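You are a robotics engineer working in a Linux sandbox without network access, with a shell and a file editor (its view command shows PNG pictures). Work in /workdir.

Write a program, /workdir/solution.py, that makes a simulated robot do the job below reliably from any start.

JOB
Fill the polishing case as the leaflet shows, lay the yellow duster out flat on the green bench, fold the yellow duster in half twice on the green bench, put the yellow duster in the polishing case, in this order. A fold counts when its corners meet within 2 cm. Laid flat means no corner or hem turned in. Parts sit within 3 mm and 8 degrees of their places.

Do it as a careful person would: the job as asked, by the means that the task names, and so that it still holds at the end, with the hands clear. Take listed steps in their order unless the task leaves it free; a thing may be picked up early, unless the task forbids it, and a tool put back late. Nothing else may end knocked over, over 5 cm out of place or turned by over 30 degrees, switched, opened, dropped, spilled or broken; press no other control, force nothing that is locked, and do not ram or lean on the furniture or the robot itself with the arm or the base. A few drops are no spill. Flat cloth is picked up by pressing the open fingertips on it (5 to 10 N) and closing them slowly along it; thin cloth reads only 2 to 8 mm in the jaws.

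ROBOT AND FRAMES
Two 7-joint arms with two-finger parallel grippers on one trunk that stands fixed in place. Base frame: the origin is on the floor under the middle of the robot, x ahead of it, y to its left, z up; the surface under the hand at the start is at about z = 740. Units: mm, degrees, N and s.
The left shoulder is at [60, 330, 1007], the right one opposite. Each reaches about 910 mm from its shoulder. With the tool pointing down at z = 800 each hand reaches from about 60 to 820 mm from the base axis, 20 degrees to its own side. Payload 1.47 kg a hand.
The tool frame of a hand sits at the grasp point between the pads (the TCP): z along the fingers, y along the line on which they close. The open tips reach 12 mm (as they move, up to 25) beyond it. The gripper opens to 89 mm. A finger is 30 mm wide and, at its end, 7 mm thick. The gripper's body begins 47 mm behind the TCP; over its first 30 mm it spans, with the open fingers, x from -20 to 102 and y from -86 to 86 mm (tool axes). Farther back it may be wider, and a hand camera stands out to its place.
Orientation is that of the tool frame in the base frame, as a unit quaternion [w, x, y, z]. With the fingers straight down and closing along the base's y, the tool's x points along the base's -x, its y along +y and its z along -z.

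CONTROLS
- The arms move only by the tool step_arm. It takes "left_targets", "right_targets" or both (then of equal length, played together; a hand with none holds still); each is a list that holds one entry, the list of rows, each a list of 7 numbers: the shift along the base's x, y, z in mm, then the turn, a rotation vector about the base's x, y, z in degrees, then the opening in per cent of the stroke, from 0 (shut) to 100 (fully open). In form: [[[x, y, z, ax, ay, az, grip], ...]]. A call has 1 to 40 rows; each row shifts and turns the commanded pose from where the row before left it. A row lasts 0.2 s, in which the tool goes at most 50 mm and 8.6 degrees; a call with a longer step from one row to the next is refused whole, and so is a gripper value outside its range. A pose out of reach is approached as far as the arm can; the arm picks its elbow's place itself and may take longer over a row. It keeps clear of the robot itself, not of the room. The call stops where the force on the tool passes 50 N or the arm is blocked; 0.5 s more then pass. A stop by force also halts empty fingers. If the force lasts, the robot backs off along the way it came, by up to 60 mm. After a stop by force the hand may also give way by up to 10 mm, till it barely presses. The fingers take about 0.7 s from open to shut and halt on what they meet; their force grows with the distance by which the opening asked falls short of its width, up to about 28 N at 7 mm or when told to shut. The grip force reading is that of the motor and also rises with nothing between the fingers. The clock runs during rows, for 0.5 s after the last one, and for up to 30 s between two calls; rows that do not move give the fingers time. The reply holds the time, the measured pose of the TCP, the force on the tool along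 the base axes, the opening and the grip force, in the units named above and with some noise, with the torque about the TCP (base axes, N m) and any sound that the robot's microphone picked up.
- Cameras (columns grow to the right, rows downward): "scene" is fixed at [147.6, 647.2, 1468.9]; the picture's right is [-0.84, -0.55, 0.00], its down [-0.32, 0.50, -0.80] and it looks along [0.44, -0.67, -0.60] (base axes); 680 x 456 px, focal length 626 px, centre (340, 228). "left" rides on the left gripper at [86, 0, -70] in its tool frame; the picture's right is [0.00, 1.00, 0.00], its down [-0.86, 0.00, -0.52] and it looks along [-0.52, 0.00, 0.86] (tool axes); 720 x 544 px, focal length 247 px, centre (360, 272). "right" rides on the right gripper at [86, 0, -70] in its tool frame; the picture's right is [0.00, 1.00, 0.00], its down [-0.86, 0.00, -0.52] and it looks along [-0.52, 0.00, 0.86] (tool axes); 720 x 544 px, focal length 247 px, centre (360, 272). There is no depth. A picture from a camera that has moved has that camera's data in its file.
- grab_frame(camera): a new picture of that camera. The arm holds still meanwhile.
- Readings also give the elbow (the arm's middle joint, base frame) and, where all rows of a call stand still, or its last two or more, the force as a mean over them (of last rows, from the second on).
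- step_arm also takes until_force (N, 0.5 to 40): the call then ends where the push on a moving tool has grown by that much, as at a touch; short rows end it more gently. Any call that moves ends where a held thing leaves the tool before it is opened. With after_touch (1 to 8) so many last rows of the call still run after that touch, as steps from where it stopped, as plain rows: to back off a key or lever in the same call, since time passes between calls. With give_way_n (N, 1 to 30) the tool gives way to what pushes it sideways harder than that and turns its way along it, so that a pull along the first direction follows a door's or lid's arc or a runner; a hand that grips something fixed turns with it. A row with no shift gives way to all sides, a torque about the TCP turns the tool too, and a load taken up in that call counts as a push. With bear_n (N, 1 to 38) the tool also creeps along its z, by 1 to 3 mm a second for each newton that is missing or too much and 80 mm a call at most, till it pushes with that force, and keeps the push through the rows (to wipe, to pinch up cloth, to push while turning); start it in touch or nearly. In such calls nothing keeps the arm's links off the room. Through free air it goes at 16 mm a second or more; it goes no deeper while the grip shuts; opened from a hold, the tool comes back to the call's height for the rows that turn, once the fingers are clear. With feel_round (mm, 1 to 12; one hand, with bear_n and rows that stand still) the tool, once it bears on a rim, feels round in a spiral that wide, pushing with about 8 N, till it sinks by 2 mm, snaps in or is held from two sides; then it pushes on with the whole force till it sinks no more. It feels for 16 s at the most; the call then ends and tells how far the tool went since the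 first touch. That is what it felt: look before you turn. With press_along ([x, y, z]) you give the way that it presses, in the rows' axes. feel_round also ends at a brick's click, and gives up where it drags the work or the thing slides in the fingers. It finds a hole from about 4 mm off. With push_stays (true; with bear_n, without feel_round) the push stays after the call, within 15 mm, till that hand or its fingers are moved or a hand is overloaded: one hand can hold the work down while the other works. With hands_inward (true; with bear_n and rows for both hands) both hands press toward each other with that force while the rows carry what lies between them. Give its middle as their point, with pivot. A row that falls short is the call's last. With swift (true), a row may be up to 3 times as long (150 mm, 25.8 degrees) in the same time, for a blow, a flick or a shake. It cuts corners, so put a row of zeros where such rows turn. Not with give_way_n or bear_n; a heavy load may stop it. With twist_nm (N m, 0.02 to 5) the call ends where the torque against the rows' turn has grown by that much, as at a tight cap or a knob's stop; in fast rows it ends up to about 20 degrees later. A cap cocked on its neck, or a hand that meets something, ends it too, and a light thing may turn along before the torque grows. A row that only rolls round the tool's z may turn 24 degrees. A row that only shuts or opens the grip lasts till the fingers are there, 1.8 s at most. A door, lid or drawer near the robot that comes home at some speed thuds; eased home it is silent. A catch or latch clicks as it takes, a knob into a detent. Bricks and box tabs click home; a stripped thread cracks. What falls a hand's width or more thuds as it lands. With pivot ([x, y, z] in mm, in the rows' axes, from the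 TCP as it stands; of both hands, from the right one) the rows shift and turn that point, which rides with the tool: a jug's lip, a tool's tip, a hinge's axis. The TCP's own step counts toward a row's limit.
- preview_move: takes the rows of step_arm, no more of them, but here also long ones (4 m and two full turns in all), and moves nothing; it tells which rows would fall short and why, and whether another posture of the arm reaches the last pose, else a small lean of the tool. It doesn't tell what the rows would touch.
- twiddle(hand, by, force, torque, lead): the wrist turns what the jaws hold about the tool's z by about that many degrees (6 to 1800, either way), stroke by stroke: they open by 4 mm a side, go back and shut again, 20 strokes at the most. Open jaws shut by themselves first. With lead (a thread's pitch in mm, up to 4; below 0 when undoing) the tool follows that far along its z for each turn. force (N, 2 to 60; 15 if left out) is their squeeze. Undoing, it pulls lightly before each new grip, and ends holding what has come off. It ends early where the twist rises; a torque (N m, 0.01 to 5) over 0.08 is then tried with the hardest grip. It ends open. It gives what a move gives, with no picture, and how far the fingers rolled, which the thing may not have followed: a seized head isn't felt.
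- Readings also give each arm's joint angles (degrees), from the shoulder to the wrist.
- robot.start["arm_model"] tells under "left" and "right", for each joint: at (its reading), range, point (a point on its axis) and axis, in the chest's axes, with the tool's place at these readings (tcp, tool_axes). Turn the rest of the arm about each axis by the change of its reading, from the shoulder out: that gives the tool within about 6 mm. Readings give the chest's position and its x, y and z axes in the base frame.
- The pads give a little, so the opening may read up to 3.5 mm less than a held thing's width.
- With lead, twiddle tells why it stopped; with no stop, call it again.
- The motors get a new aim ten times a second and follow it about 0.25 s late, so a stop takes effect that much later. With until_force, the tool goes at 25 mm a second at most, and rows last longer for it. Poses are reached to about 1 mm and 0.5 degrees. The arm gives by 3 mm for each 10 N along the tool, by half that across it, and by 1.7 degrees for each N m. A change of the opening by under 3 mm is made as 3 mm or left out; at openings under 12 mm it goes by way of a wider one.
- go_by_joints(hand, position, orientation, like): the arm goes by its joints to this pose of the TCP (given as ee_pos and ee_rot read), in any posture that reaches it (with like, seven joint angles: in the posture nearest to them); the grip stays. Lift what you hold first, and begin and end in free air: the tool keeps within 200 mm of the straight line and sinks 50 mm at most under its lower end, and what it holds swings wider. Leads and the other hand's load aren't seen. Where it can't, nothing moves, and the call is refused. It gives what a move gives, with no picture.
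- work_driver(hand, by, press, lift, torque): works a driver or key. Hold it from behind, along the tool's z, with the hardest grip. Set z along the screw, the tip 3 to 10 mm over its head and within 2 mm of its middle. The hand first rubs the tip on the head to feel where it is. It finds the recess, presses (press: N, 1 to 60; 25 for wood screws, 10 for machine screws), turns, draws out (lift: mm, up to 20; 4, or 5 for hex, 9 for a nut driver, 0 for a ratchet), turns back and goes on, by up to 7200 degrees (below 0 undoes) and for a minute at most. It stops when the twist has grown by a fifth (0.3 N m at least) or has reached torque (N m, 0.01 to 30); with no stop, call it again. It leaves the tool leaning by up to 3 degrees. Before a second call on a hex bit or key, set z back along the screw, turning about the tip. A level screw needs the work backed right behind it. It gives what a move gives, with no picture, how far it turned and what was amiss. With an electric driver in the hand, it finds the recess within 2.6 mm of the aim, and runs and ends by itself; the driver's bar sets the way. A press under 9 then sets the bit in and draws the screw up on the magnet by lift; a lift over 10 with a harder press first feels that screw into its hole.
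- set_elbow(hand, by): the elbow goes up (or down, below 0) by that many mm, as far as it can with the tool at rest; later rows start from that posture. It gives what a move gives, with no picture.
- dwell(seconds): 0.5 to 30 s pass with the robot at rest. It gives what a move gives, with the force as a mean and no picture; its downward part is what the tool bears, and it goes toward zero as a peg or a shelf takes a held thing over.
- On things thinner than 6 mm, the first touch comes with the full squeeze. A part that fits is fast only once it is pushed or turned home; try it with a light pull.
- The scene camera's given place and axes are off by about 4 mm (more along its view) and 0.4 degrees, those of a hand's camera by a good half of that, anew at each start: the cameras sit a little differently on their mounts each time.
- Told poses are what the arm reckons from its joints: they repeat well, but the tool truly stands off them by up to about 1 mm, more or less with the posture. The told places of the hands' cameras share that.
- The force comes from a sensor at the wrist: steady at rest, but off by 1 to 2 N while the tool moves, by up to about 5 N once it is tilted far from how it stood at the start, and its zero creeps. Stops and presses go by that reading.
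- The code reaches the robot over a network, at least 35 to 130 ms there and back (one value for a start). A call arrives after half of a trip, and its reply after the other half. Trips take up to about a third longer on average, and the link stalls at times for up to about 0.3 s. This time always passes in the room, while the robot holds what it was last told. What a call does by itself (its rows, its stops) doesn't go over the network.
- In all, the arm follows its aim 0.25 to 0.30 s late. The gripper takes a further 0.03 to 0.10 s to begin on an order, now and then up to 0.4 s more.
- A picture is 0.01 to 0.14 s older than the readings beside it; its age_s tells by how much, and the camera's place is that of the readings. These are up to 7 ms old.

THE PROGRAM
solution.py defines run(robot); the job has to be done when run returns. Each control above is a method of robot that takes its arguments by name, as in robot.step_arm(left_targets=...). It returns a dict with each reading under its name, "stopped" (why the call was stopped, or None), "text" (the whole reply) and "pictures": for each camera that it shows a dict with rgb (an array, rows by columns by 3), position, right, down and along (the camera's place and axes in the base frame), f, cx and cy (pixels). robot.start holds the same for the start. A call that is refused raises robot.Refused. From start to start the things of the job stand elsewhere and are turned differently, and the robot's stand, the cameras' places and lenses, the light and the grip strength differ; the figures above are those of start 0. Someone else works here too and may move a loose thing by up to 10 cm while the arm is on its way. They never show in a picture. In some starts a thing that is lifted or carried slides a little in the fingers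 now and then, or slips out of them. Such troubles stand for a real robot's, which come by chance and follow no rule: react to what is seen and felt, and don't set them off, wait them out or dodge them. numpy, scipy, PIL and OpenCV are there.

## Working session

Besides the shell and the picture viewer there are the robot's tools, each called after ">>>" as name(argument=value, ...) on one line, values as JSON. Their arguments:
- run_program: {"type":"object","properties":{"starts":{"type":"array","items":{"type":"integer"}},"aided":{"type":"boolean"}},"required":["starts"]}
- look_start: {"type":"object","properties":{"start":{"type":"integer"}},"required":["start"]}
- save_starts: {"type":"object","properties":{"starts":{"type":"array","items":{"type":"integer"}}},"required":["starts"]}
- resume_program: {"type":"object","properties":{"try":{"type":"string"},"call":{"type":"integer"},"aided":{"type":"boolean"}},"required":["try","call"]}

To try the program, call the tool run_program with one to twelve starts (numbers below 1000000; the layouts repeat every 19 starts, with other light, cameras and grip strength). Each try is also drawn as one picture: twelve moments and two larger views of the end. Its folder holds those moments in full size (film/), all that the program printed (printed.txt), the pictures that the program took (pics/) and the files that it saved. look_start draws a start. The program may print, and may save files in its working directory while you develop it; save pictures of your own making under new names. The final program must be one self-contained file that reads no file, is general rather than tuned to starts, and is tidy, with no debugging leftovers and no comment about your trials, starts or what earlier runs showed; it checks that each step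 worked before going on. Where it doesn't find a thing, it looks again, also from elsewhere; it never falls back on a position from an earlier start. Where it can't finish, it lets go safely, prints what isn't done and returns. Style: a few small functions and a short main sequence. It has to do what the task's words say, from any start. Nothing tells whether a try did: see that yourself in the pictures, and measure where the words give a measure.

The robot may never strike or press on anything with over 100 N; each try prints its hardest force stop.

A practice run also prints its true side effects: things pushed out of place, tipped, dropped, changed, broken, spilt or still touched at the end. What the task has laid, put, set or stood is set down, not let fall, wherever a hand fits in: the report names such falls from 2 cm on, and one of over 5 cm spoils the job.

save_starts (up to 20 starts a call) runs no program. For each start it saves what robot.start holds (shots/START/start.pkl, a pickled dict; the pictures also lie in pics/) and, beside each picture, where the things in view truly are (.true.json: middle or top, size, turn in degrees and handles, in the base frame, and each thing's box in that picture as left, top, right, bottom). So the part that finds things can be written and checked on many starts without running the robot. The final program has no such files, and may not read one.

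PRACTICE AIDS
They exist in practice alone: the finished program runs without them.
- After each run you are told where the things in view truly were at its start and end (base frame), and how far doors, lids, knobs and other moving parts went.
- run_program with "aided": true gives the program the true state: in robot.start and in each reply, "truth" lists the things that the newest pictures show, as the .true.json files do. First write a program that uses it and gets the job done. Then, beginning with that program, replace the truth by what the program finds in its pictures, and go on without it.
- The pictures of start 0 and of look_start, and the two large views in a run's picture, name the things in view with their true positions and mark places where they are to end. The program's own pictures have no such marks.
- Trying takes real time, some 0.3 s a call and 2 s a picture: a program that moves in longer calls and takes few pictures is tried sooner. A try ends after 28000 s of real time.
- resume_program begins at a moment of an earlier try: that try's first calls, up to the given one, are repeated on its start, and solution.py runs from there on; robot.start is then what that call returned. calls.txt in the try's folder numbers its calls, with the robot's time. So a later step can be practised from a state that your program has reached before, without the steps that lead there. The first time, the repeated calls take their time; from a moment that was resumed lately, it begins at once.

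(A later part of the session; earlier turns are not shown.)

View /workdir/dev/a.png

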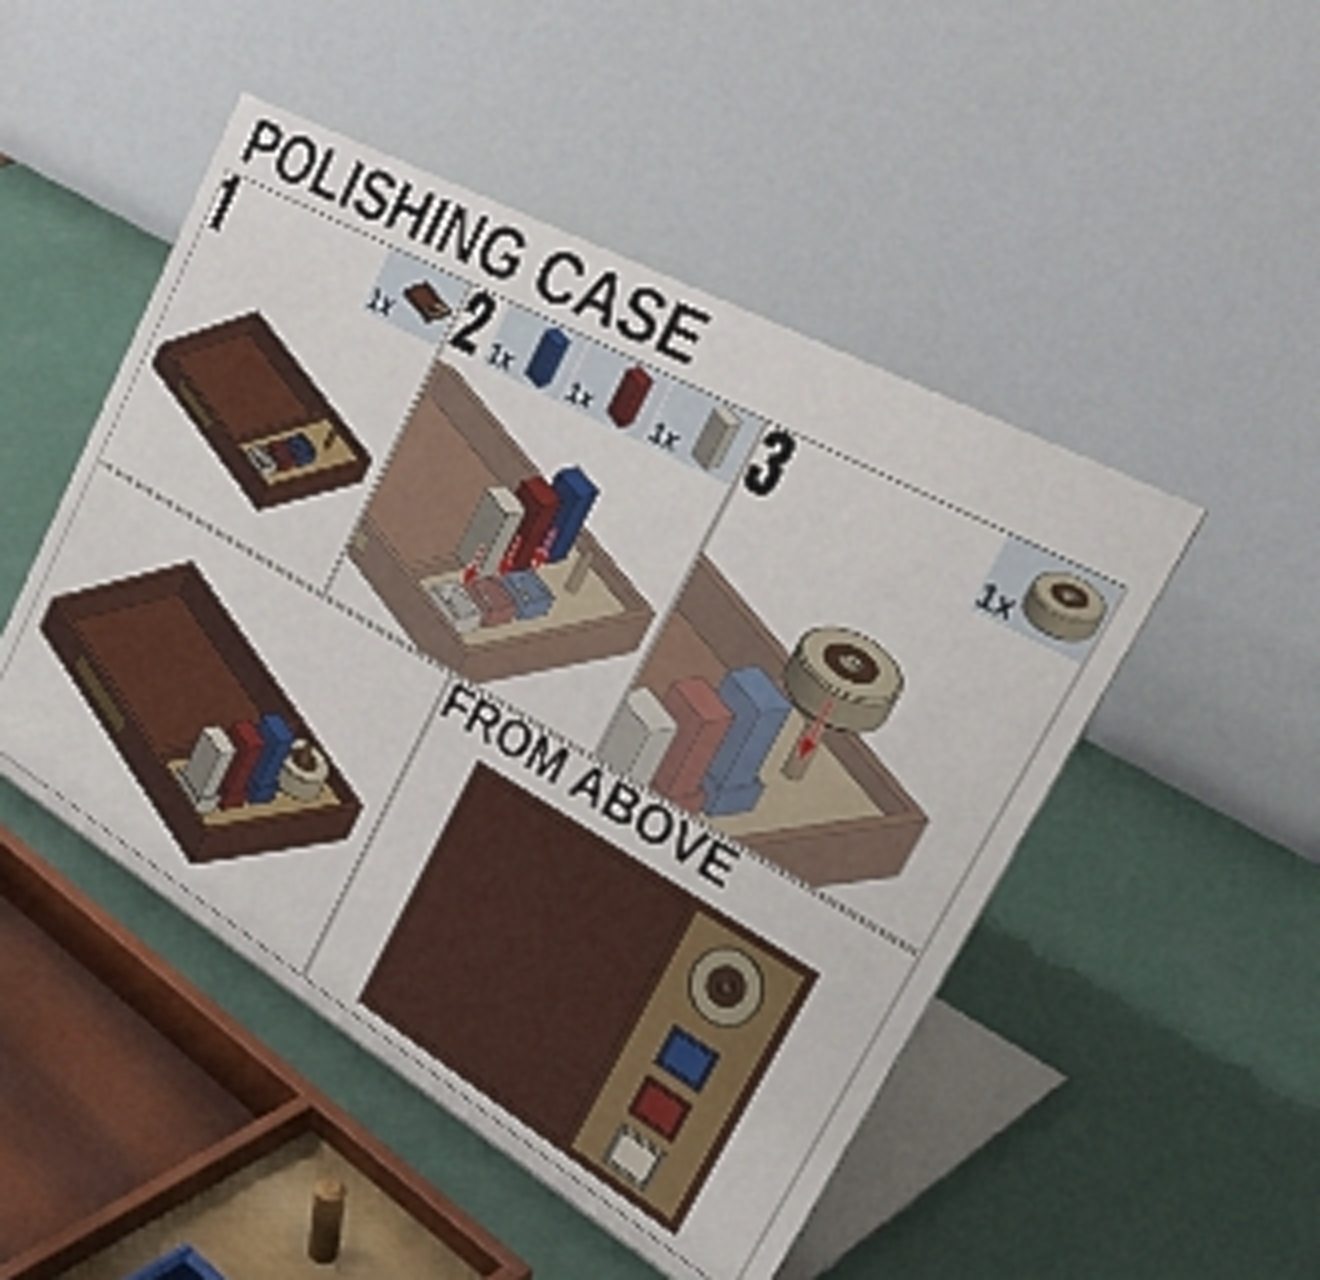

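View /workdir/dev/b.png

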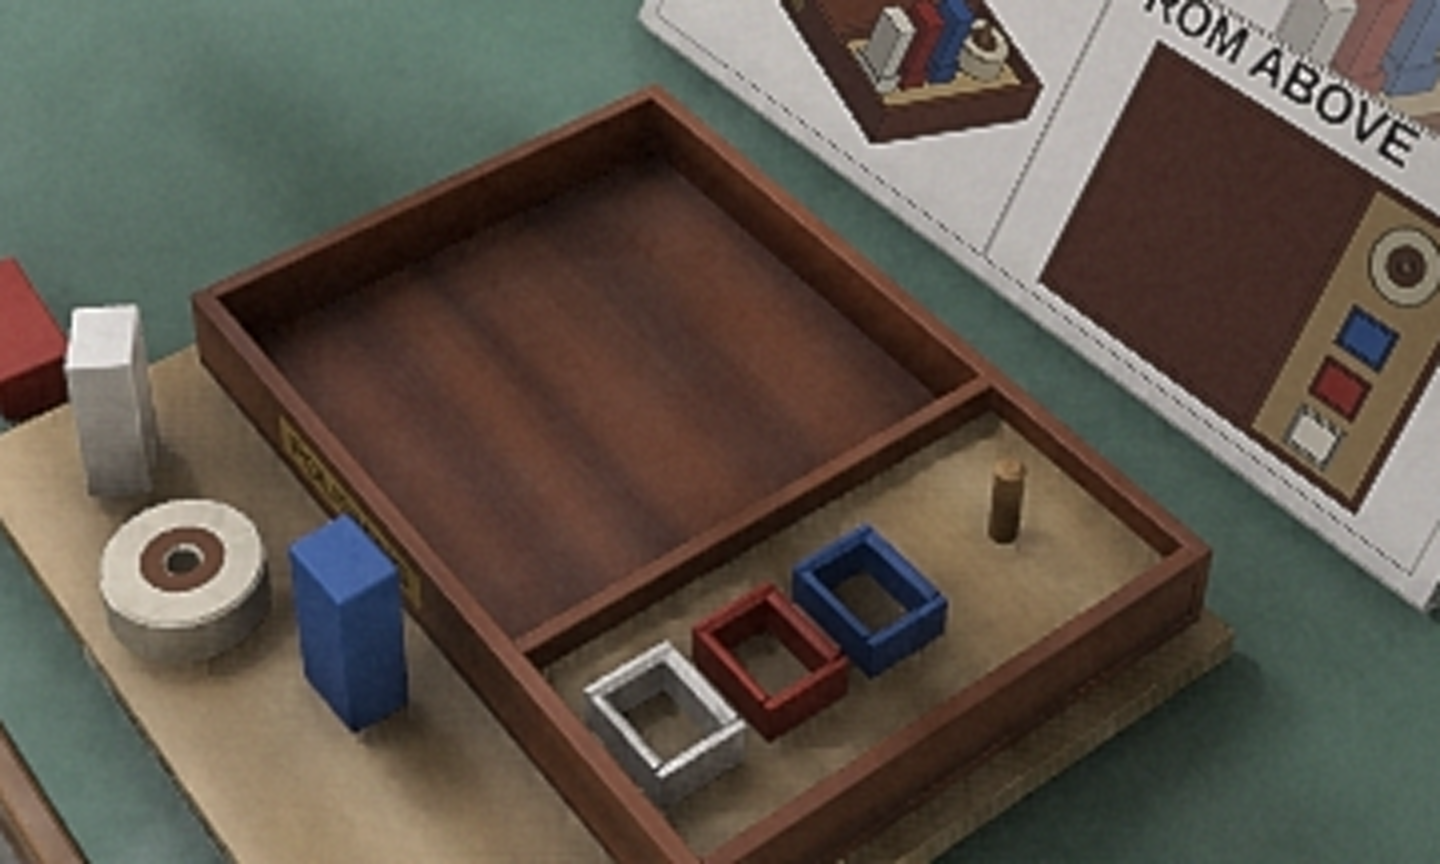

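View /workdir/dev/m_right.png

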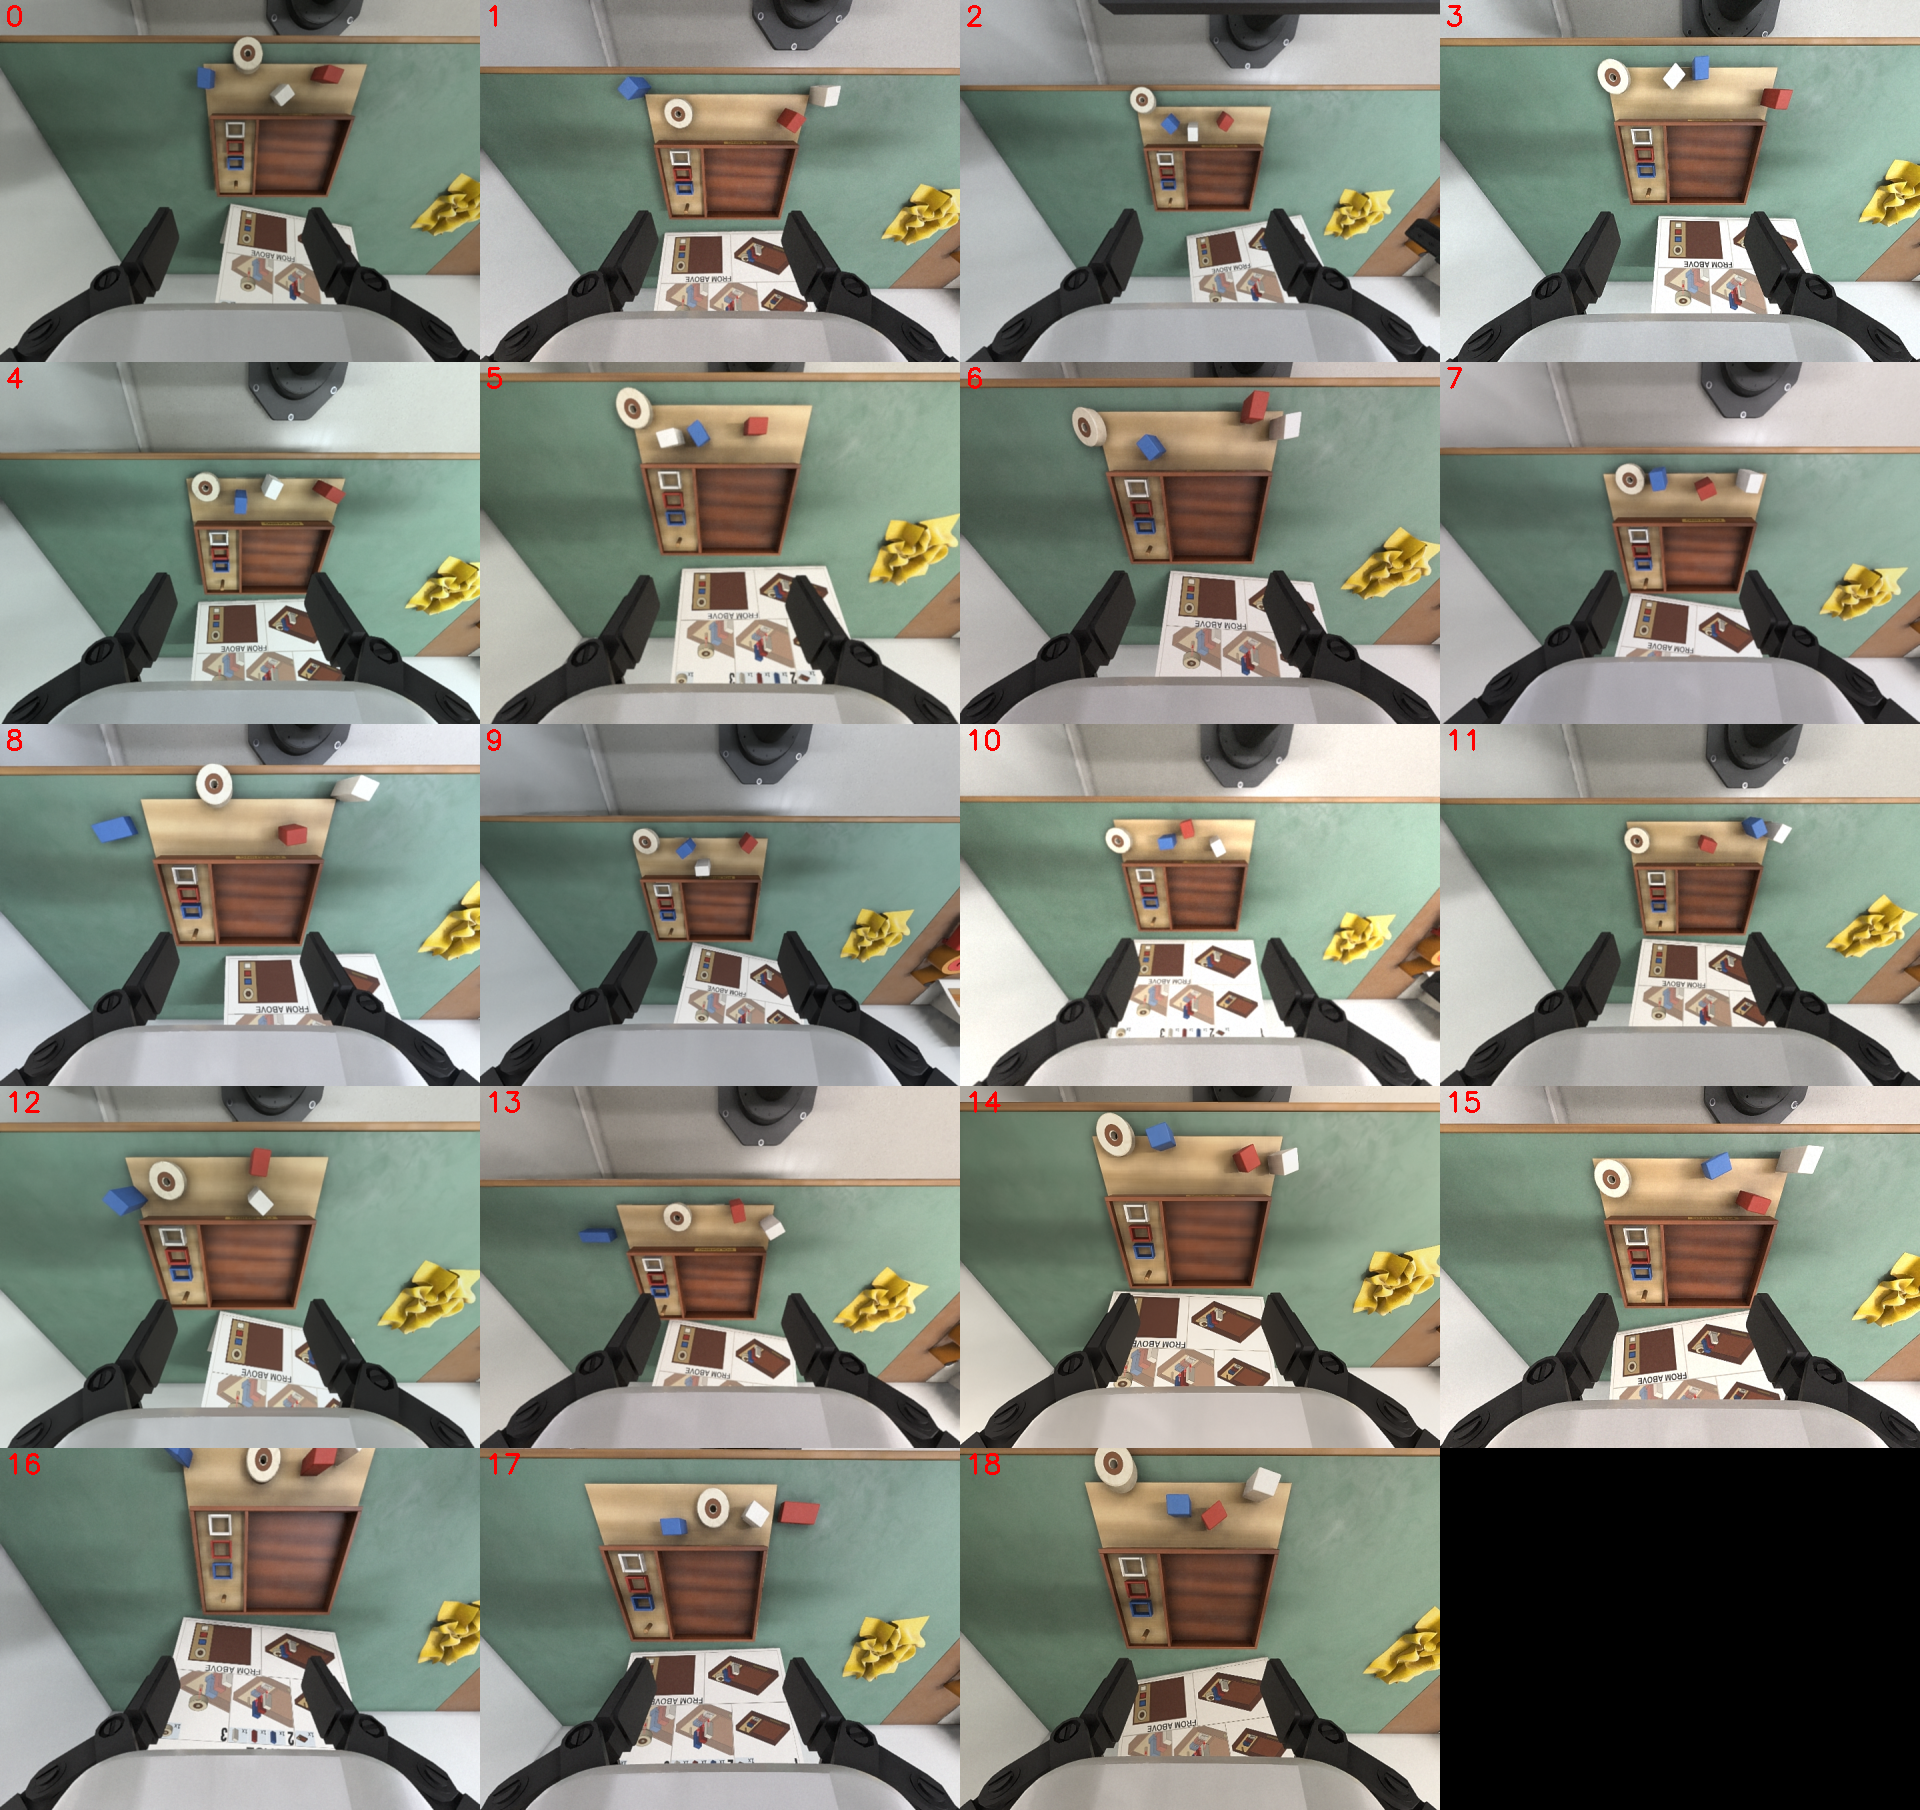

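```bash
cd /workdir; cat > dev/base.py <<'EOF'
import time, pickle, os
import numpy as np
import cv2
from scipy.spatial.transform import Rotation as Rot

def down(yaw=0.0, lean=0.0):
    """Tool pointing down, turned by yaw about the vertical, leaning about its closing line."""
    return Rot.from_euler('z', yaw, degrees=True) * Rot.from_euler('y', 180 - lean, degrees=True)

class Bot:
    def __init__(s, robot):
        s.r = robot; s.last = robot.start
        s.grip = {h: min(100, robot.start[h + '_finger_gap'] / 0.888) for h in ('left', 'right')}
        s.n = 0
    def pos(s, h): return np.array(s.last[h + '_ee_pos'], float)
    def rot(s, h):
        w, x, y, z = s.last[h + '_ee_rot']; return Rot.from_quat([x, y, z, w])
    def rows(s, h, way, speed=40, turn=8, nmin=1):
        p, R = s.pos(h), s.rot(h); out = []
        for q, Q, g in way:
            q = p if q is None else np.array(q, float); Q = R if Q is None else Q
            if g is not None: s.grip[h] = g
            v = (Q * R.inv()).as_rotvec(degrees=True)
            n = max(nmin, int(np.ceil(max(np.linalg.norm(q - p) / speed, np.linalg.norm(v) / turn))))
            out += [[*((q - p) / n), *(v / n), s.grip[h]] for _ in range(n)]
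            p, R = q, Q
        return [[float(x) for x in r] for r in out]
    def play(s, rows, **kw):
        n = max(len(r) for r in rows.values())
        for h, r in rows.items():
            r += [[0.0] * 6 + [r[-1][6]]] * (n - len(r))
        for i in range(0, n, 40):
            s.last = s.r.step_arm(**{h + '_targets': [r[i:i + 40]] for h, r in rows.items()}, **kw)
            if s.last['stopped']:
                print('STOP', s.last['stopped']); break
        return s.last
    def go(s, h, p=None, R=None, g=None, speed=40, nmin=1, **kw):
        return s.play({h: s.rows(h, [(p, R, g)], speed, nmin=nmin)}, **kw)
    def snap(s, cam, tag=None):
        s.last = s.r.grab_frame(camera=cam)
        pic = s.last['pictures'][cam]
        if tag:
            pickle.dump({'pic': pic, 'reply': {k: v for k, v in s.last.items() if k != 'pictures'}}, open(f'{tag}.pkl', 'wb'))
        return pic
    def truth(s, name, top=False):
        for t in s.last.get('truth', []):
            if t['name'] == name and ('top' in t) == top: return t
    def say(s, h, tag=''):
        L = s.last
        print(tag, h, 't', L['time_s'], L[h + '_ee_pos'], np.round(s.rot(h).as_euler('zyx', degrees=True), 1), 'F', L[h + '_force'], 'gap', L[h + '_finger_gap'], 'gf', L[h + '_gripper_force'], 'J', L[h + '_joint angles'])
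EOF
cat > dev/e1.py <<'EOF'
def run(robot):
    b = Bot(robot)
    print(os.getcwd(), os.listdir('.'))
    print(robot.start.get('truth'))
    t0=time.time()
    r = b.play({'right': b.rows('right', [([520, -360, 950], down(0), 100)]), 'left': b.rows('left', [([640, 320, 1000], down(0), 100)])})
    print(time.time()-t0, r.keys(), r['text'], r['pictures'].keys())
    b.snap('right', 'r0'); b.snap('left', 'l0'); print(b.last.keys(), b.last['text'])
    print(time.time()-t0)
    b.go('right', [530, -360, 860]); b.say('right'); b.snap('right', 'r1')
    b.go('right', [600, -360, 860]); b.say('right'); b.snap('right', 'r2')
    b.go('right', [520, -360, 835]); b.say('right'); b.snap('right', 'r3')
    b.go('right', [520, -360, 880], down(90)); b.say('right'); b.snap('right', 'r4')
    b.go('right', [520, -360, 880], down(0)); b.say('right')
    b.go('right', [520, -360, 880], down(-90)); b.say('right'); b.snap('right', 'r5')
    b.go('right', [420, -300, 920], down(0)); b.say('right'); b.snap('right', 'r6')
    b.go('right', [380, -340, 850], down(0), 0, nmin=5); b.say('right'); b.snap('right', 'r7')
    b.go('left', [700, 320, 900]); b.say('left'); b.snap('left', 'l1')
    print(time.time()-t0)
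EOF
cat dev/base.py dev/e1.py > solution.py
```

```text
(no output)
```

>>> run_program(starts=[0], aided=true)

```text
start 0: the program crashed; ended at 4 s after 3 calls; force stops 0; side effects: none; picture: runs/002_start0/film.png
truly, at the start (base frame, mm): white compound bar middle [391.0, -273.0, 783.0], turned 133.0 degrees; red compound bar middle [359.0, -195.0, 783.0], turned 77.0 degrees; blue compound bar middle [365.0, -415.0, 783.0], turned 171.0 degrees; hard buffing wheel middle [329.0, -339.0, 758.0], turned -69.0 degrees; yellow duster middle [709.0, 323.0, 753.0], its own corners [[586.0, 264.0, 741.0], [803.0, 238.0, 741.0], [821.0, 393.0, 741.0], [621.0, 420.0, 741.0]], 40% lying open; green bench top [695.0, -192.0, 740.0], turned -90.0 degrees; polishing case top [534.0, -217.0, 758.0], turned -90.0 degrees; polishing case middle [534.0, -265.0, 779.0], turned -90.0 degrees; polishing board middle [492.0, -265.0, 746.0], turned -90.0 degrees
truly, at the end (base frame, mm): white compound bar middle [391.0, -273.0, 783.0], turned 133.0 degrees; red compound bar middle [359.0, -195.0, 783.0], turned 77.0 degrees; blue compound bar middle [365.0, -415.0, 783.0], turned 171.0 degrees; yellow duster middle [709.0, 323.0, 753.0], its own corners [[586.0, 264.0, 741.0], [803.0, 238.0, 741.0], [821.0, 393.0, 741.0], [621.0, 420.0, 741.0]], 40% lying open; polishing case top [534.0, -217.0, 758.0], turned -90.0 degrees; polishing case middle [534.0, -265.0, 779.0], turned -90.0 degrees; polishing board middle [492.0, -265.0, 746.0], turned -90.0 degrees; red tape gun middle [694.0, 579.0, 769.0], turned 10.0 degrees; polishing leaflet middle [838.0, -199.0, 873.0], turned -104.0 degrees
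 208.0, 54.0], 'yaw': -90.0, 'tilt': 0, 'foot_top_z': [752.0, 806.0]}, {'name': 'polishing board', 'centre': [492.0, -265.0, 746.0], 'size': [320.0, 304.0, 12.0], 'yaw': -90.0, 'tilt': 0, 'foot_top_z': [740.0, 752.0]}]
1.9018440246582031 dict_keys(['stopped', 'text', 'time_s', 'left_ee_pos', 'left_ee_rot', 'left_force', 'left_wrist_torque', 'left_finger_gap', 'left_gripper_force', 'left_joint angles', 'left_elbow', 'right_ee_pos', 'right_ee_rot', 'right_force', 'right_wrist_torque', 'right_finger_gap', 'right_gripper_force', 'right_joint angles', 'right_elbow', "left joints allow a turn about the tool's z of", "right joints allow a turn about the tool's z of", 'chest position', 'chest axes', 'truth', 'pictures']) time_s: 3.4
left_ee_pos: [640.1, 318.4, 999.7]
left_ee_rot: [0.001, 0.0, 1.0, 0.0]
left_force: [0.0, 0.1, 0.2]
left_wrist_torque: [-0.02, 0.01, -0.01]
left_finger_gap: 88.8
left_gripper_force: 0.1
left_joint angles: [-11.3, 21.4, 15.6, 84.5, -5.8, 74.8, -175.2]
left_elbow: [214.0, 346.0, 1260.9]
right_ee_pos: [519.8, -360.0, 949.7]
right_ee_rot: [0.0, -0.001, 1.0, -0.001]
right_force: [0.0, 0.0, 0.1]
right_wrist_torque: [0.0, 0.01, -0.01]
right_finger_gap: 88.8
right_gripper_force: 0.1
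right_joint angles: [-95.7, -19.7, 85.6, 119.7, 21.9, 63.6, 159.3]
right_elbow: [121.9, -241.0, 1284.0]
left joints allow a turn about the tool's z of: [0.0, -360.0]
right joints allow a turn about the tool's z of: [40.0, -350.0]
chest position: [-0.1, 0.1, 1007.0]
chest axes: [[1.0, 0.0, 0.0], [0.0, 1.0, 0.0], [0.0, 0.0, 1.0]] dict_keys([])
dict_keys(['stopped', 'text', 'taken', 'truth', 'pictures']) taken
3.1516380310058594
Traceback (most recent call last):
  File "solution.py", line 60, in run
    b.go('right', [530, -360, 860]); b.say('right'); b.snap('right', 'r1')
    ~~~~^^^^^^^^^^^^^^^^^^^^^^^^^^^
  File "solution.py", line 38, in go
    return s.play({h: s.rows(h, [(p, R, g)], speed, nmin=nmin)}, **kw)
                      ~~~~~~^^^^^^^^^^^^^^^^^^^^^^^^^^^^^^^^^^
  File "solution.py", line 19, in rows
    p, R = s.pos(h), s.rot(h); out = []
           ~~~~~^^^
  File "solution.py", line 15, in pos
    def pos(s, h): return np.array(s.last[h + '_ee_pos'], float)
                                   ~~~~~~^^^^^^^^^^^^^^^
KeyError: 'right_ee_pos'
```

```bash
cd /workdir; python3 - <<'EOF'
s=open('dev/base.py').read()
s=s.replace("""        s.last = s.r.grab_frame(camera=cam)
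        pic = s.last['pictures'][cam]
""","""        rep = s.r.grab_frame(camera=cam)
        pic = rep['pictures'][cam]
        if 'truth' in rep: s.last['truth'] = rep['truth']
""")
open('dev/base.py','w').write(s)
EOF
sed -i "s/b.go('right', \[520, -360, 880\], down(-90)); b.say('right'); b.snap('right', 'r5')/b.go('right', [520, -360, 880], down(90)); b.go('right', [520, -360, 880], down(180)); b.say('right'); b.snap('right', 'r5'); b.go('right', [520, -360, 880], down(90))/" dev/e1.py
cat dev/base.py dev/e1.py > solution.py; ls -R runs; cat runs/002_start0/printed.txt | head -5 | cut -c1-600; cat runs/002_start0/calls.txt
```

```text
runs:
002_start0

runs/002_start0:
calls.txt
film
film.png
l0.pkl
pics
printed.txt
r0.pkl
solution.py

runs/002_start0/film:
00_0s.png
01_0s.png
02_0s.png
03_0s.png
04_0s.png
05_0s.png
06_4s.png
07_4s.png
08_4s.png
09_4s.png
10_4s.png
11_4s.png

runs/002_start0/pics:
000_left.json
000_left.png
000_right.json
000_right.png
000_scene.json
000_scene.png
002_right.json
002_right.png
003_left.json
003_left.png
/workdir/runs/002_start0 ['.link', 'solution.py', 'printed.txt', 'pics']
[{'name': 'white compound bar', 'centre': [391.0, -273.0, 783.0], 'size': [30.0, 22.0, 62.0], 'yaw': 133.0, 'tilt': 0, 'foot_top_z': [752.0, 814.0]}, {'name': 'red compound bar', 'centre': [359.0, -195.0, 783.0], 'size': [30.0, 22.0, 62.0], 'yaw': 77.0, 'tilt': 0, 'foot_top_z': [752.0, 814.0]}, {'name': 'blue compound bar', 'centre': [365.0, -415.0, 783.0], 'size': [30.0, 22.0, 62.0], 'yaw': 171.0, 'tilt': 0, 'foot_top_z': [752.0, 814.0]}, {'name': 'hard buffing wheel', 'centre': [329.0, -339.0, 758.0], 'size': [54.0, 54.0, 20.0], 'yaw': -69.0, 'tilt': 21, 'foot_top_z': [736.0, 780.0]}, {'name
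1.9018440246582031 dict_keys(['stopped', 'text', 'time_s', 'left_ee_pos', 'left_ee_rot', 'left_force', 'left_wrist_torque', 'left_finger_gap', 'left_gripper_force', 'left_joint angles', 'left_elbow', 'right_ee_pos', 'right_ee_rot', 'right_force', 'right_wrist_torque', 'right_finger_gap', 'right_gripper_force', 'right_joint angles', 'right_elbow', "left joints allow a turn about the tool's z of", "right joints allow a turn about the tool's z of", 'chest position', 'chest axes', 'truth', 'pictures']) time_s: 3.4
left_ee_pos: [640.1, 318.4, 999.7]
left_ee_rot: [0.001, 0.0, 1.0, 0.0]
1 3.4 s step_arm
2 3.4 s grab_frame
3 3.5 s grab_frame
```

>>> run_program(starts=[0], aided=true)

```text
start 0: the program ran to its end; ended at 30 s after 22 calls; force stops 0; side effects: none; picture: runs/003_start0/film.png
truly, at the start (base frame, mm): white compound bar middle [391.0, -273.0, 783.0], turned 133.0 degrees; red compound bar middle [359.0, -195.0, 783.0], turned 77.0 degrees; blue compound bar middle [365.0, -415.0, 783.0], turned 171.0 degrees; hard buffing wheel middle [329.0, -339.0, 758.0], turned -69.0 degrees; yellow duster middle [709.0, 323.0, 753.0], its own corners [[586.0, 264.0, 741.0], [803.0, 238.0, 741.0], [821.0, 393.0, 741.0], [621.0, 420.0, 741.0]], 40% lying open; green bench top [695.0, -192.0, 740.0], turned -90.0 degrees; polishing case top [534.0, -217.0, 758.0], turned -90.0 degrees; polishing case middle [534.0, -265.0, 779.0], turned -90.0 degrees; polishing board middle [492.0, -265.0, 746.0], turned -90.0 degrees
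truly, at the end (base frame, mm): white compound bar middle [391.0, -273.0, 783.0], turned 133.0 degrees; red compound bar middle [359.0, -195.0, 783.0], turned 77.0 degrees; blue compound bar middle [365.0, -415.0, 783.0], turned 171.0 degrees; hard buffing wheel middle [329.0, -339.0, 758.0], turned -69.0 degrees; yellow duster middle [709.0, 323.0, 753.0], its own corners [[586.0, 264.0, 741.0], [803.0, 238.0, 741.0], [821.0, 393.0, 741.0], [621.0, 420.0, 741.0]], 40% lying open; green bench top [695.0, -192.0, 740.0], turned -90.0 degrees; polishing case top [534.0, -217.0, 758.0], turned -90.0 degrees; polishing board middle [492.0, -265.0, 746.0], turned -90.0 degrees; polishing case middle [534.0, -265.0, 779.0], turned -90.0 degrees; red tape gun middle [694.0, 579.0, 769.0], turned 10.0 degrees
 'right_ee_pos', 'right_ee_rot', 'right_force', 'right_wrist_torque', 'right_finger_gap', 'right_gripper_force', 'right_joint angles', 'right_elbow', "left joints allow a turn about the tool's z of", "right joints allow a turn about the tool's z of", 'chest position', 'chest axes', 'truth', 'pictures']) time_s: 2.8
left_ee_pos: [640.5, 319.9, 999.0]
left_ee_rot: [0.0, 0.0, 1.0, 0.0]
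left_force: [0.0, 0.7, -0.3]
left_wrist_torque: [-0.09, 0.0, -0.01]
left_finger_gap: 88.8
left_gripper_force: 0.1
left_joint angles: [-11.3, 21.6, 15.5, 84.3, -5.8, 74.9, -175.3]
left_elbow: [215.0, 347.0, 1260.9]
right_ee_pos: [520.0, -359.6, 949.7]
right_ee_rot: [0.0, -0.002, 1.0, -0.001]
right_force: [0.1, 0.2, 0.1]
right_wrist_torque: [-0.02, 0.01, -0.01]
right_finger_gap: 88.8
right_gripper_force: 0.1
right_joint angles: [-95.7, -19.7, 85.5, 119.7, 21.9, 63.6, 159.3]
right_elbow: [120.9, -241.0, 1284.0]
left joints allow a turn about the tool's z of: [0.0, -360.0]
right joints allow a turn about the tool's z of: [40.0, -350.0]
chest position: [-0.0, 0.2, 1007.0]
chest axes: [[1.0, 0.0001, -0.0001], [-0.0001, 1.0, 0.0], [0.0001, 0.0, 1.0]]
3.4967825412750244
 right t 4.1 [529.5, -360.7, 860.0] [179.9  -0.2 179.9] F [-0.1, -0.1, -0.1] gap 88.8 gf 0.1 J [-115.2, -25.8, 107.4, 123.9, 31.4, 52.5, 153.5]
 right t 5.9 [600.5, -359.4, 860.2] [179.9   0.  179.9] F [0.0, 0.0, 0.1] gap 88.8 gf 0.0 J [-131.3, -36.2, 119.2, 106.9, 36.7, 59.3, 152.4]
 right t 7.1 [519.3, -359.5, 835.3] [1.798e+02 1.000e-01 1.799e+02] F [0.1, 0.2, 0.0] gap 88.8 gf 0.1 J [-116.3, -26.0, 110.2, 127.5, 33.5, 48.0, 152.0]
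 right t 10.2 [521.1, -359.4, 879.8] [9.010e+01 1.000e-01 1.799e+02] F [0.1, 0.2, 0.2] gap 88.8 gf 0.0 J [-123.9, -10.0, 118.9, 126.3, 11.5, 49.3, 77.9]
 right t 14.0 [520.0, -360.8, 879.7] [-179.9    0.3 -179.9] F [0.2, 0.1, -0.1] gap 88.8 gf 0.1 J [-110.1, -18.7, 103.1, 126.0, 23.6, 51.8, 158.8]
 right t 20.0 [519.2, -360.1, 879.6] [  0.2   0.  180. ] F [0.1, 0.1, -0.1] gap 88.8 gf 0.0 J [-132.5, -7.6, 127.8, 126.6, 8.0, 49.0, -9.5]
 right t 26.4 [419.4, -300.3, 920.5] [-1.800e+02  1.000e-01  1.799e+02] F [0.3, 0.0, -0.1] gap 88.8 gf 0.0 J [-71.4, -50.1, 65.3, 139.5, 46.5, 73.6, 146.5]
 right t 28.1 [380.5, -339.7, 849.0] [ 179.9   -0.2 -179.7] F [0.1, 0.1, 0.2] gap 0.0 gf 22.3 J [-71.8, -47.7, 69.9, 152.1, 52.3, 62.0, 138.0]
 left t 30.1 [699.8, 319.8, 899.7] [ 1.8e+02  1.0e-01 -1.8e+02] F [-0.1, -0.1, 0.3] gap 88.8 gf 0.0 J [-9.0, 37.7, 14.3, 76.0, -9.4, 67.3, -174.0]
30.46160364151001
```

```bash
cd /workdir; cat > dev/mont.py <<'EOF'
import sys, cv2, numpy as np
out=sys.argv[1]; cols=int(sys.argv[2]); sc=float(sys.argv[3]); fs=sys.argv[4:]
ims=[]
for f in fs:
    im=cv2.imread(f); im=cv2.resize(im,None,fx=sc,fy=sc,interpolation=cv2.INTER_AREA if sc<1 else cv2.INTER_CUBIC)
    cv2.putText(im,f.split('/')[-1][:-4],(5,18),0,0.6,(0,0,255),2); ims.append(im)
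H=max(i.shape[0] for i in ims); W=max(i.shape[1] for i in ims)
ims=[cv2.copyMakeBorder(i,0,H-i.shape[0],0,W-i.shape[1],0) for i in ims]
while len(ims)%cols: ims.append(np.zeros_like(ims[0]))
cv2.imwrite(out,np.vstack([np.hstack(ims[i:i+cols]) for i in range(0,len(ims),cols)]))
EOF
ls runs/003_start0/pics/*.png; python3 dev/mont.py dev/a.png 3 0.9 $(ls runs/003_start0/pics/*.png | grep -v 000_)
```

```text
runs/003_start0/pics/000_left.png
runs/003_start0/pics/000_right.png
runs/003_start0/pics/000_scene.png
runs/003_start0/pics/002_right.png
runs/003_start0/pics/003_left.png
runs/003_start0/pics/005_right.png
runs/003_start0/pics/008_right.png
runs/003_start0/pics/010_right.png
runs/003_start0/pics/012_right.png
runs/003_start0/pics/018_right.png
runs/003_start0/pics/022_right.png
runs/003_start0/pics/024_right.png
runs/003_start0/pics/026_left.png
```

View /workdir/dev/a.png

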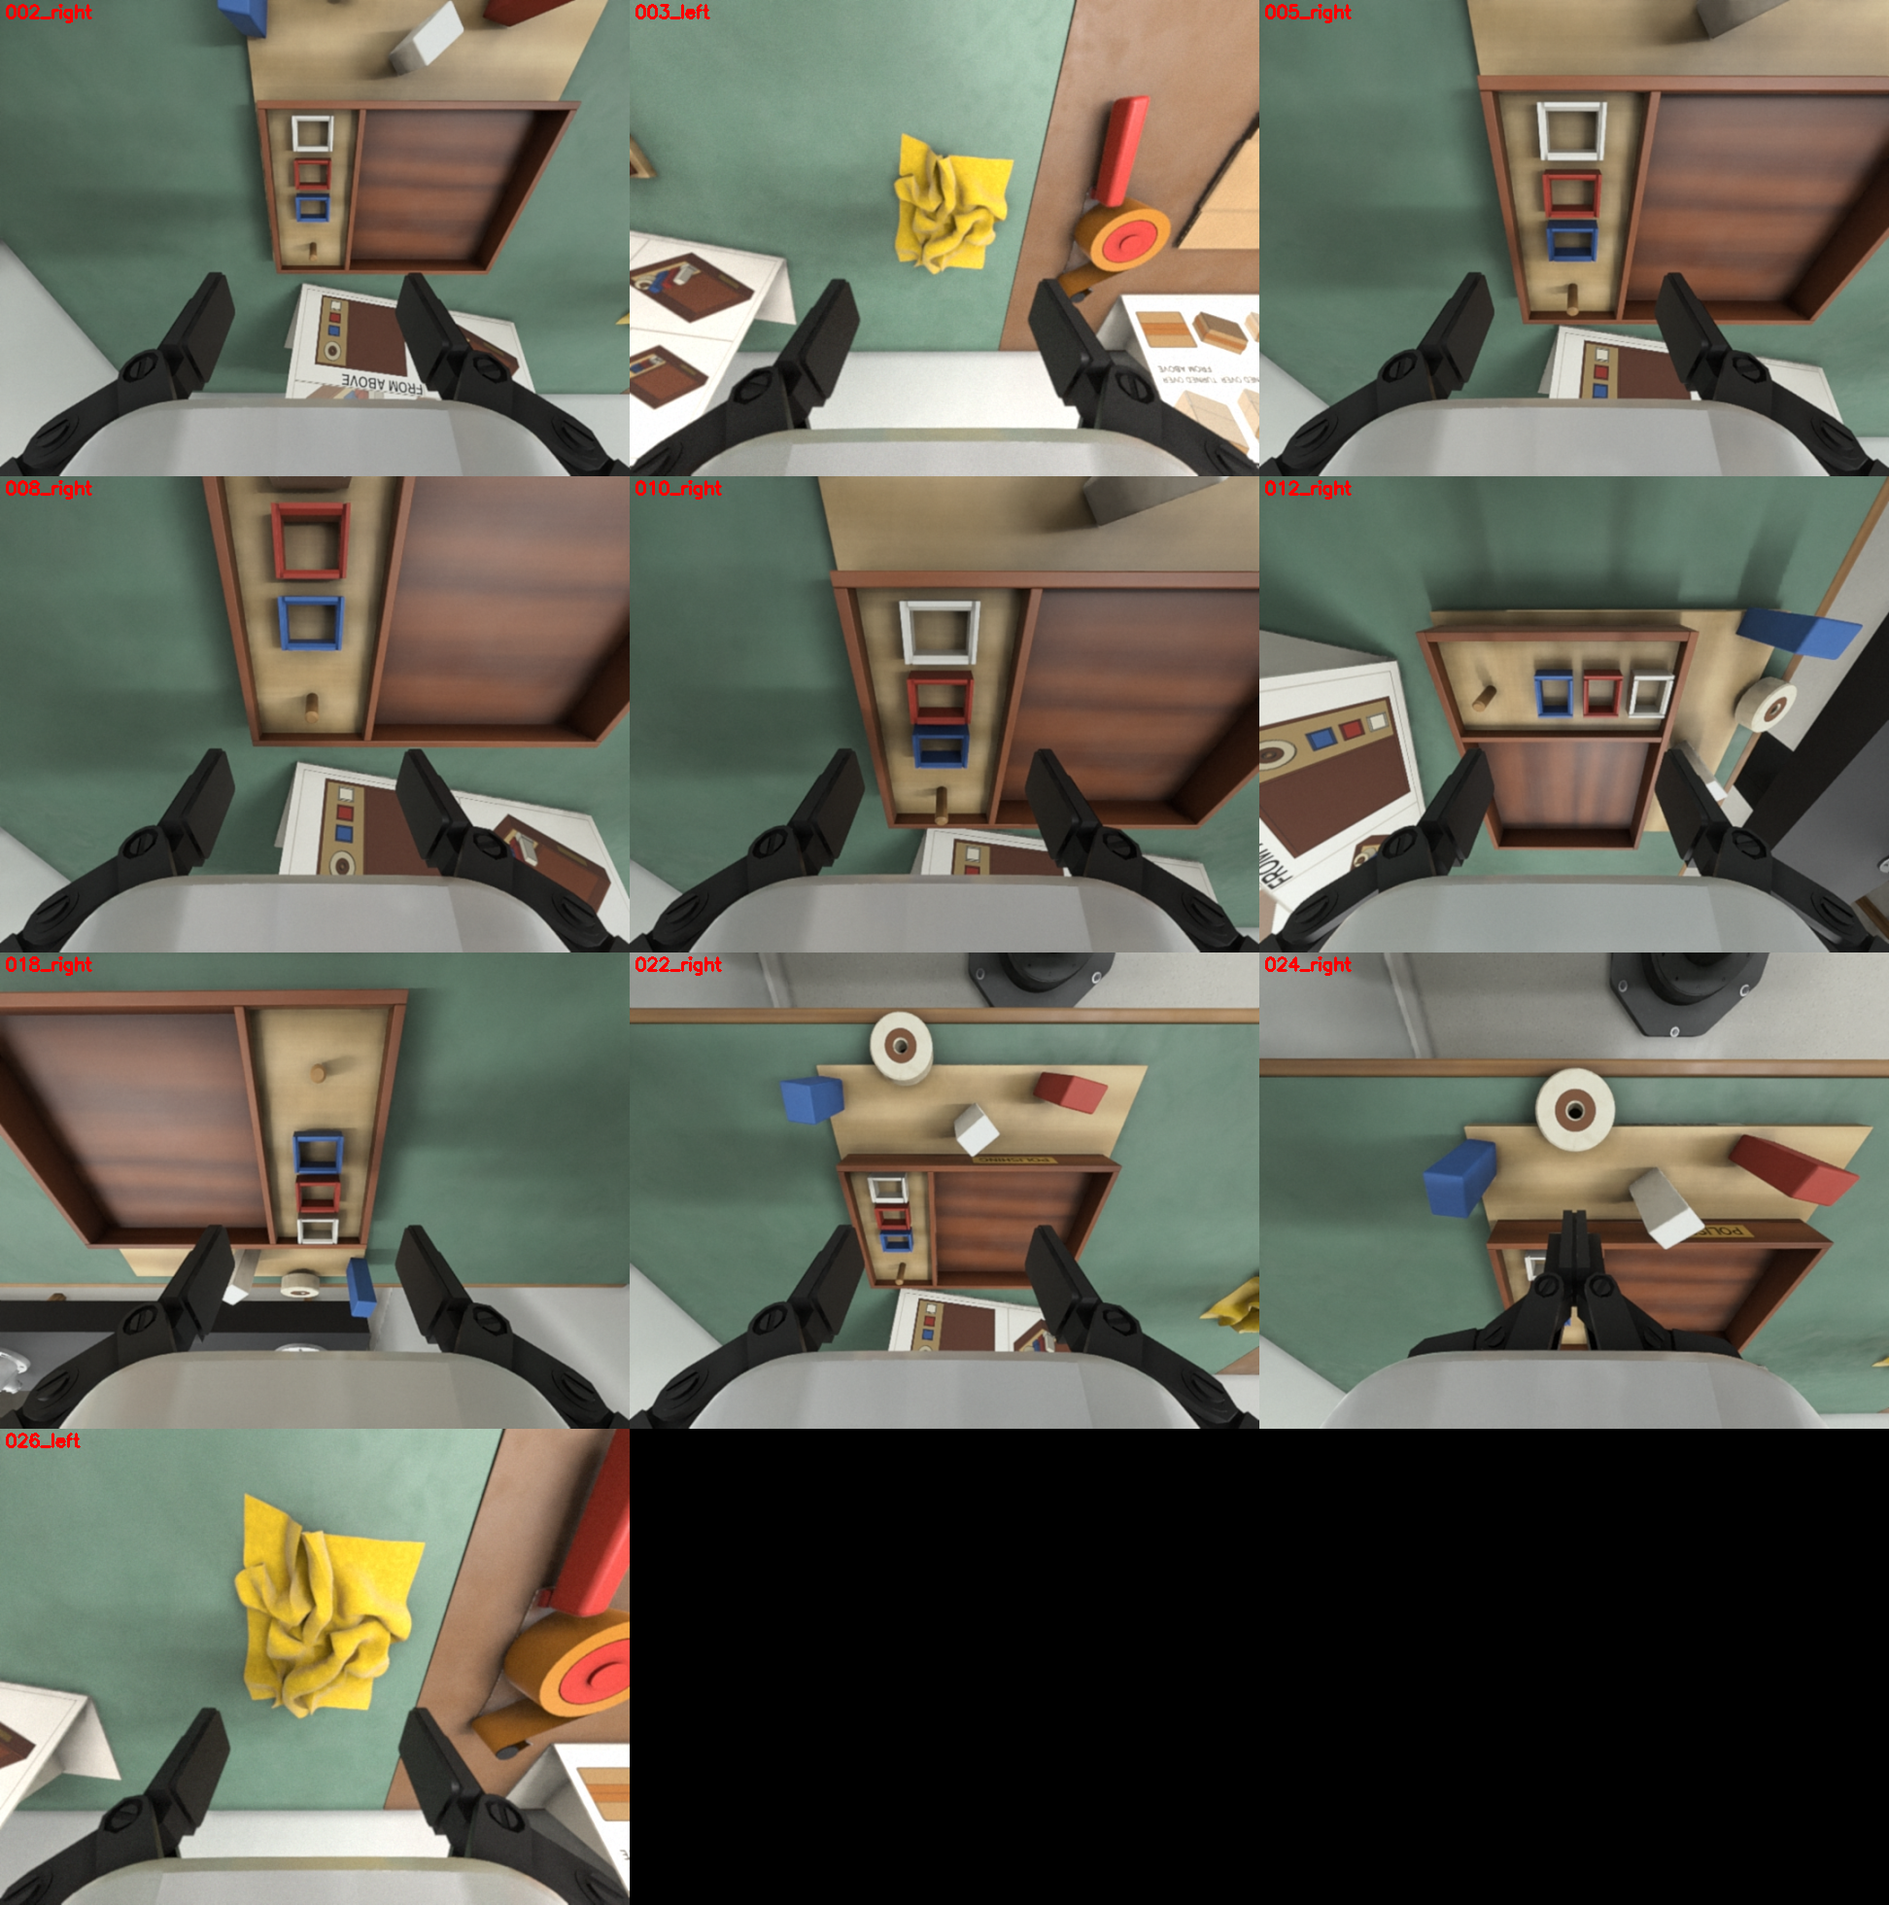

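View /workdir/runs/003_start0/film.png

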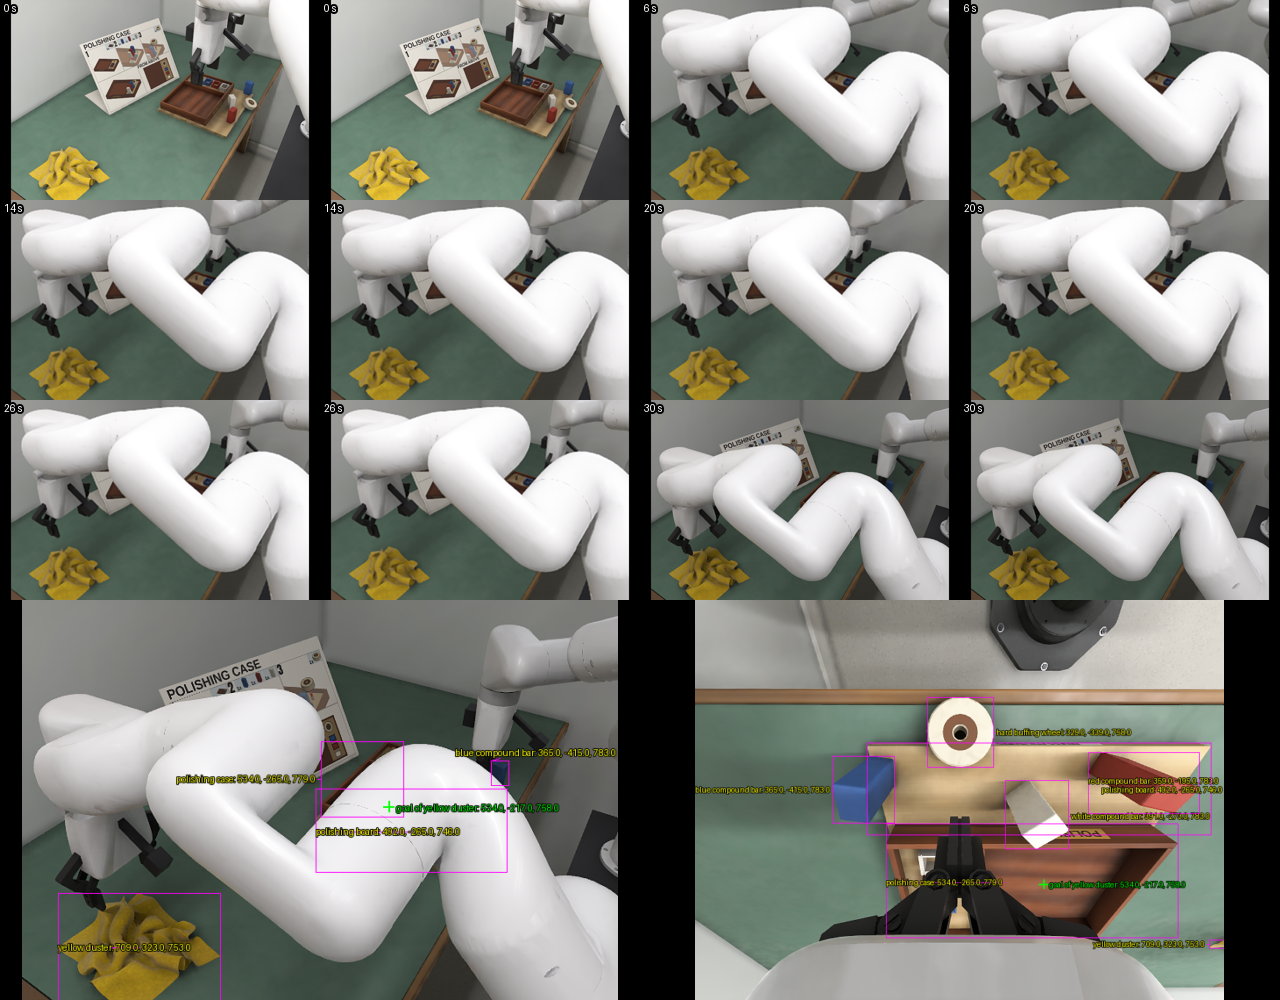

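```bash
cd /workdir; cat > dev/e2.py <<'EOF'
def cloth(b):
    t = b.truth('yellow duster')
    if t:
        c = np.array(t['own_corners']); print('   cloth', c.astype(int).tolist(), 'open', t['lies_open'], 'top', t['top_z'], 'sides', np.round(np.linalg.norm(c - np.roll(c, -1, 0), axis=1)), {k:v for k,v in t.items() if k not in('own_corners','corners','lies_open','top_z','name')})
        return c
def run(robot):
    b = Bot(robot)
    c = cloth(b)
    A = c[0]; u = np.array([1, 1, 0]) / 2 ** .5
    p = A + 30 * u
    t0 = time.time()
    b.play({'left': b.rows('left', [([p[0], p[1], 850], down(45), 0)]), 'right': b.rows('right', [([450, -50, 1000], down(45), 100)])})
    b.go('left', [p[0], p[1], 775]); b.say('left')
    b.go('left', [p[0], p[1], 750], speed=2, until_force=3); b.say('left', 'touch'); print(b.last['text'][:300])
    b.snap('left'); cloth(b)
    q = b.pos('left')
    b.go('left', [480, 60, q[2]], speed=10, bear_n=4); b.say('left', 'slid'); print(time.time() - t0)
    b.snap('left'); b.snap('scene'); cloth(b)
    b.go('left', [480, 60, 800]); b.go('left', [600, 200, 1000], down(10), 100); b.snap('left'); cloth(b)
    print(time.time() - t0)
EOF
cat dev/base.py dev/e2.py > solution.py
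```

```text
(no output)
```

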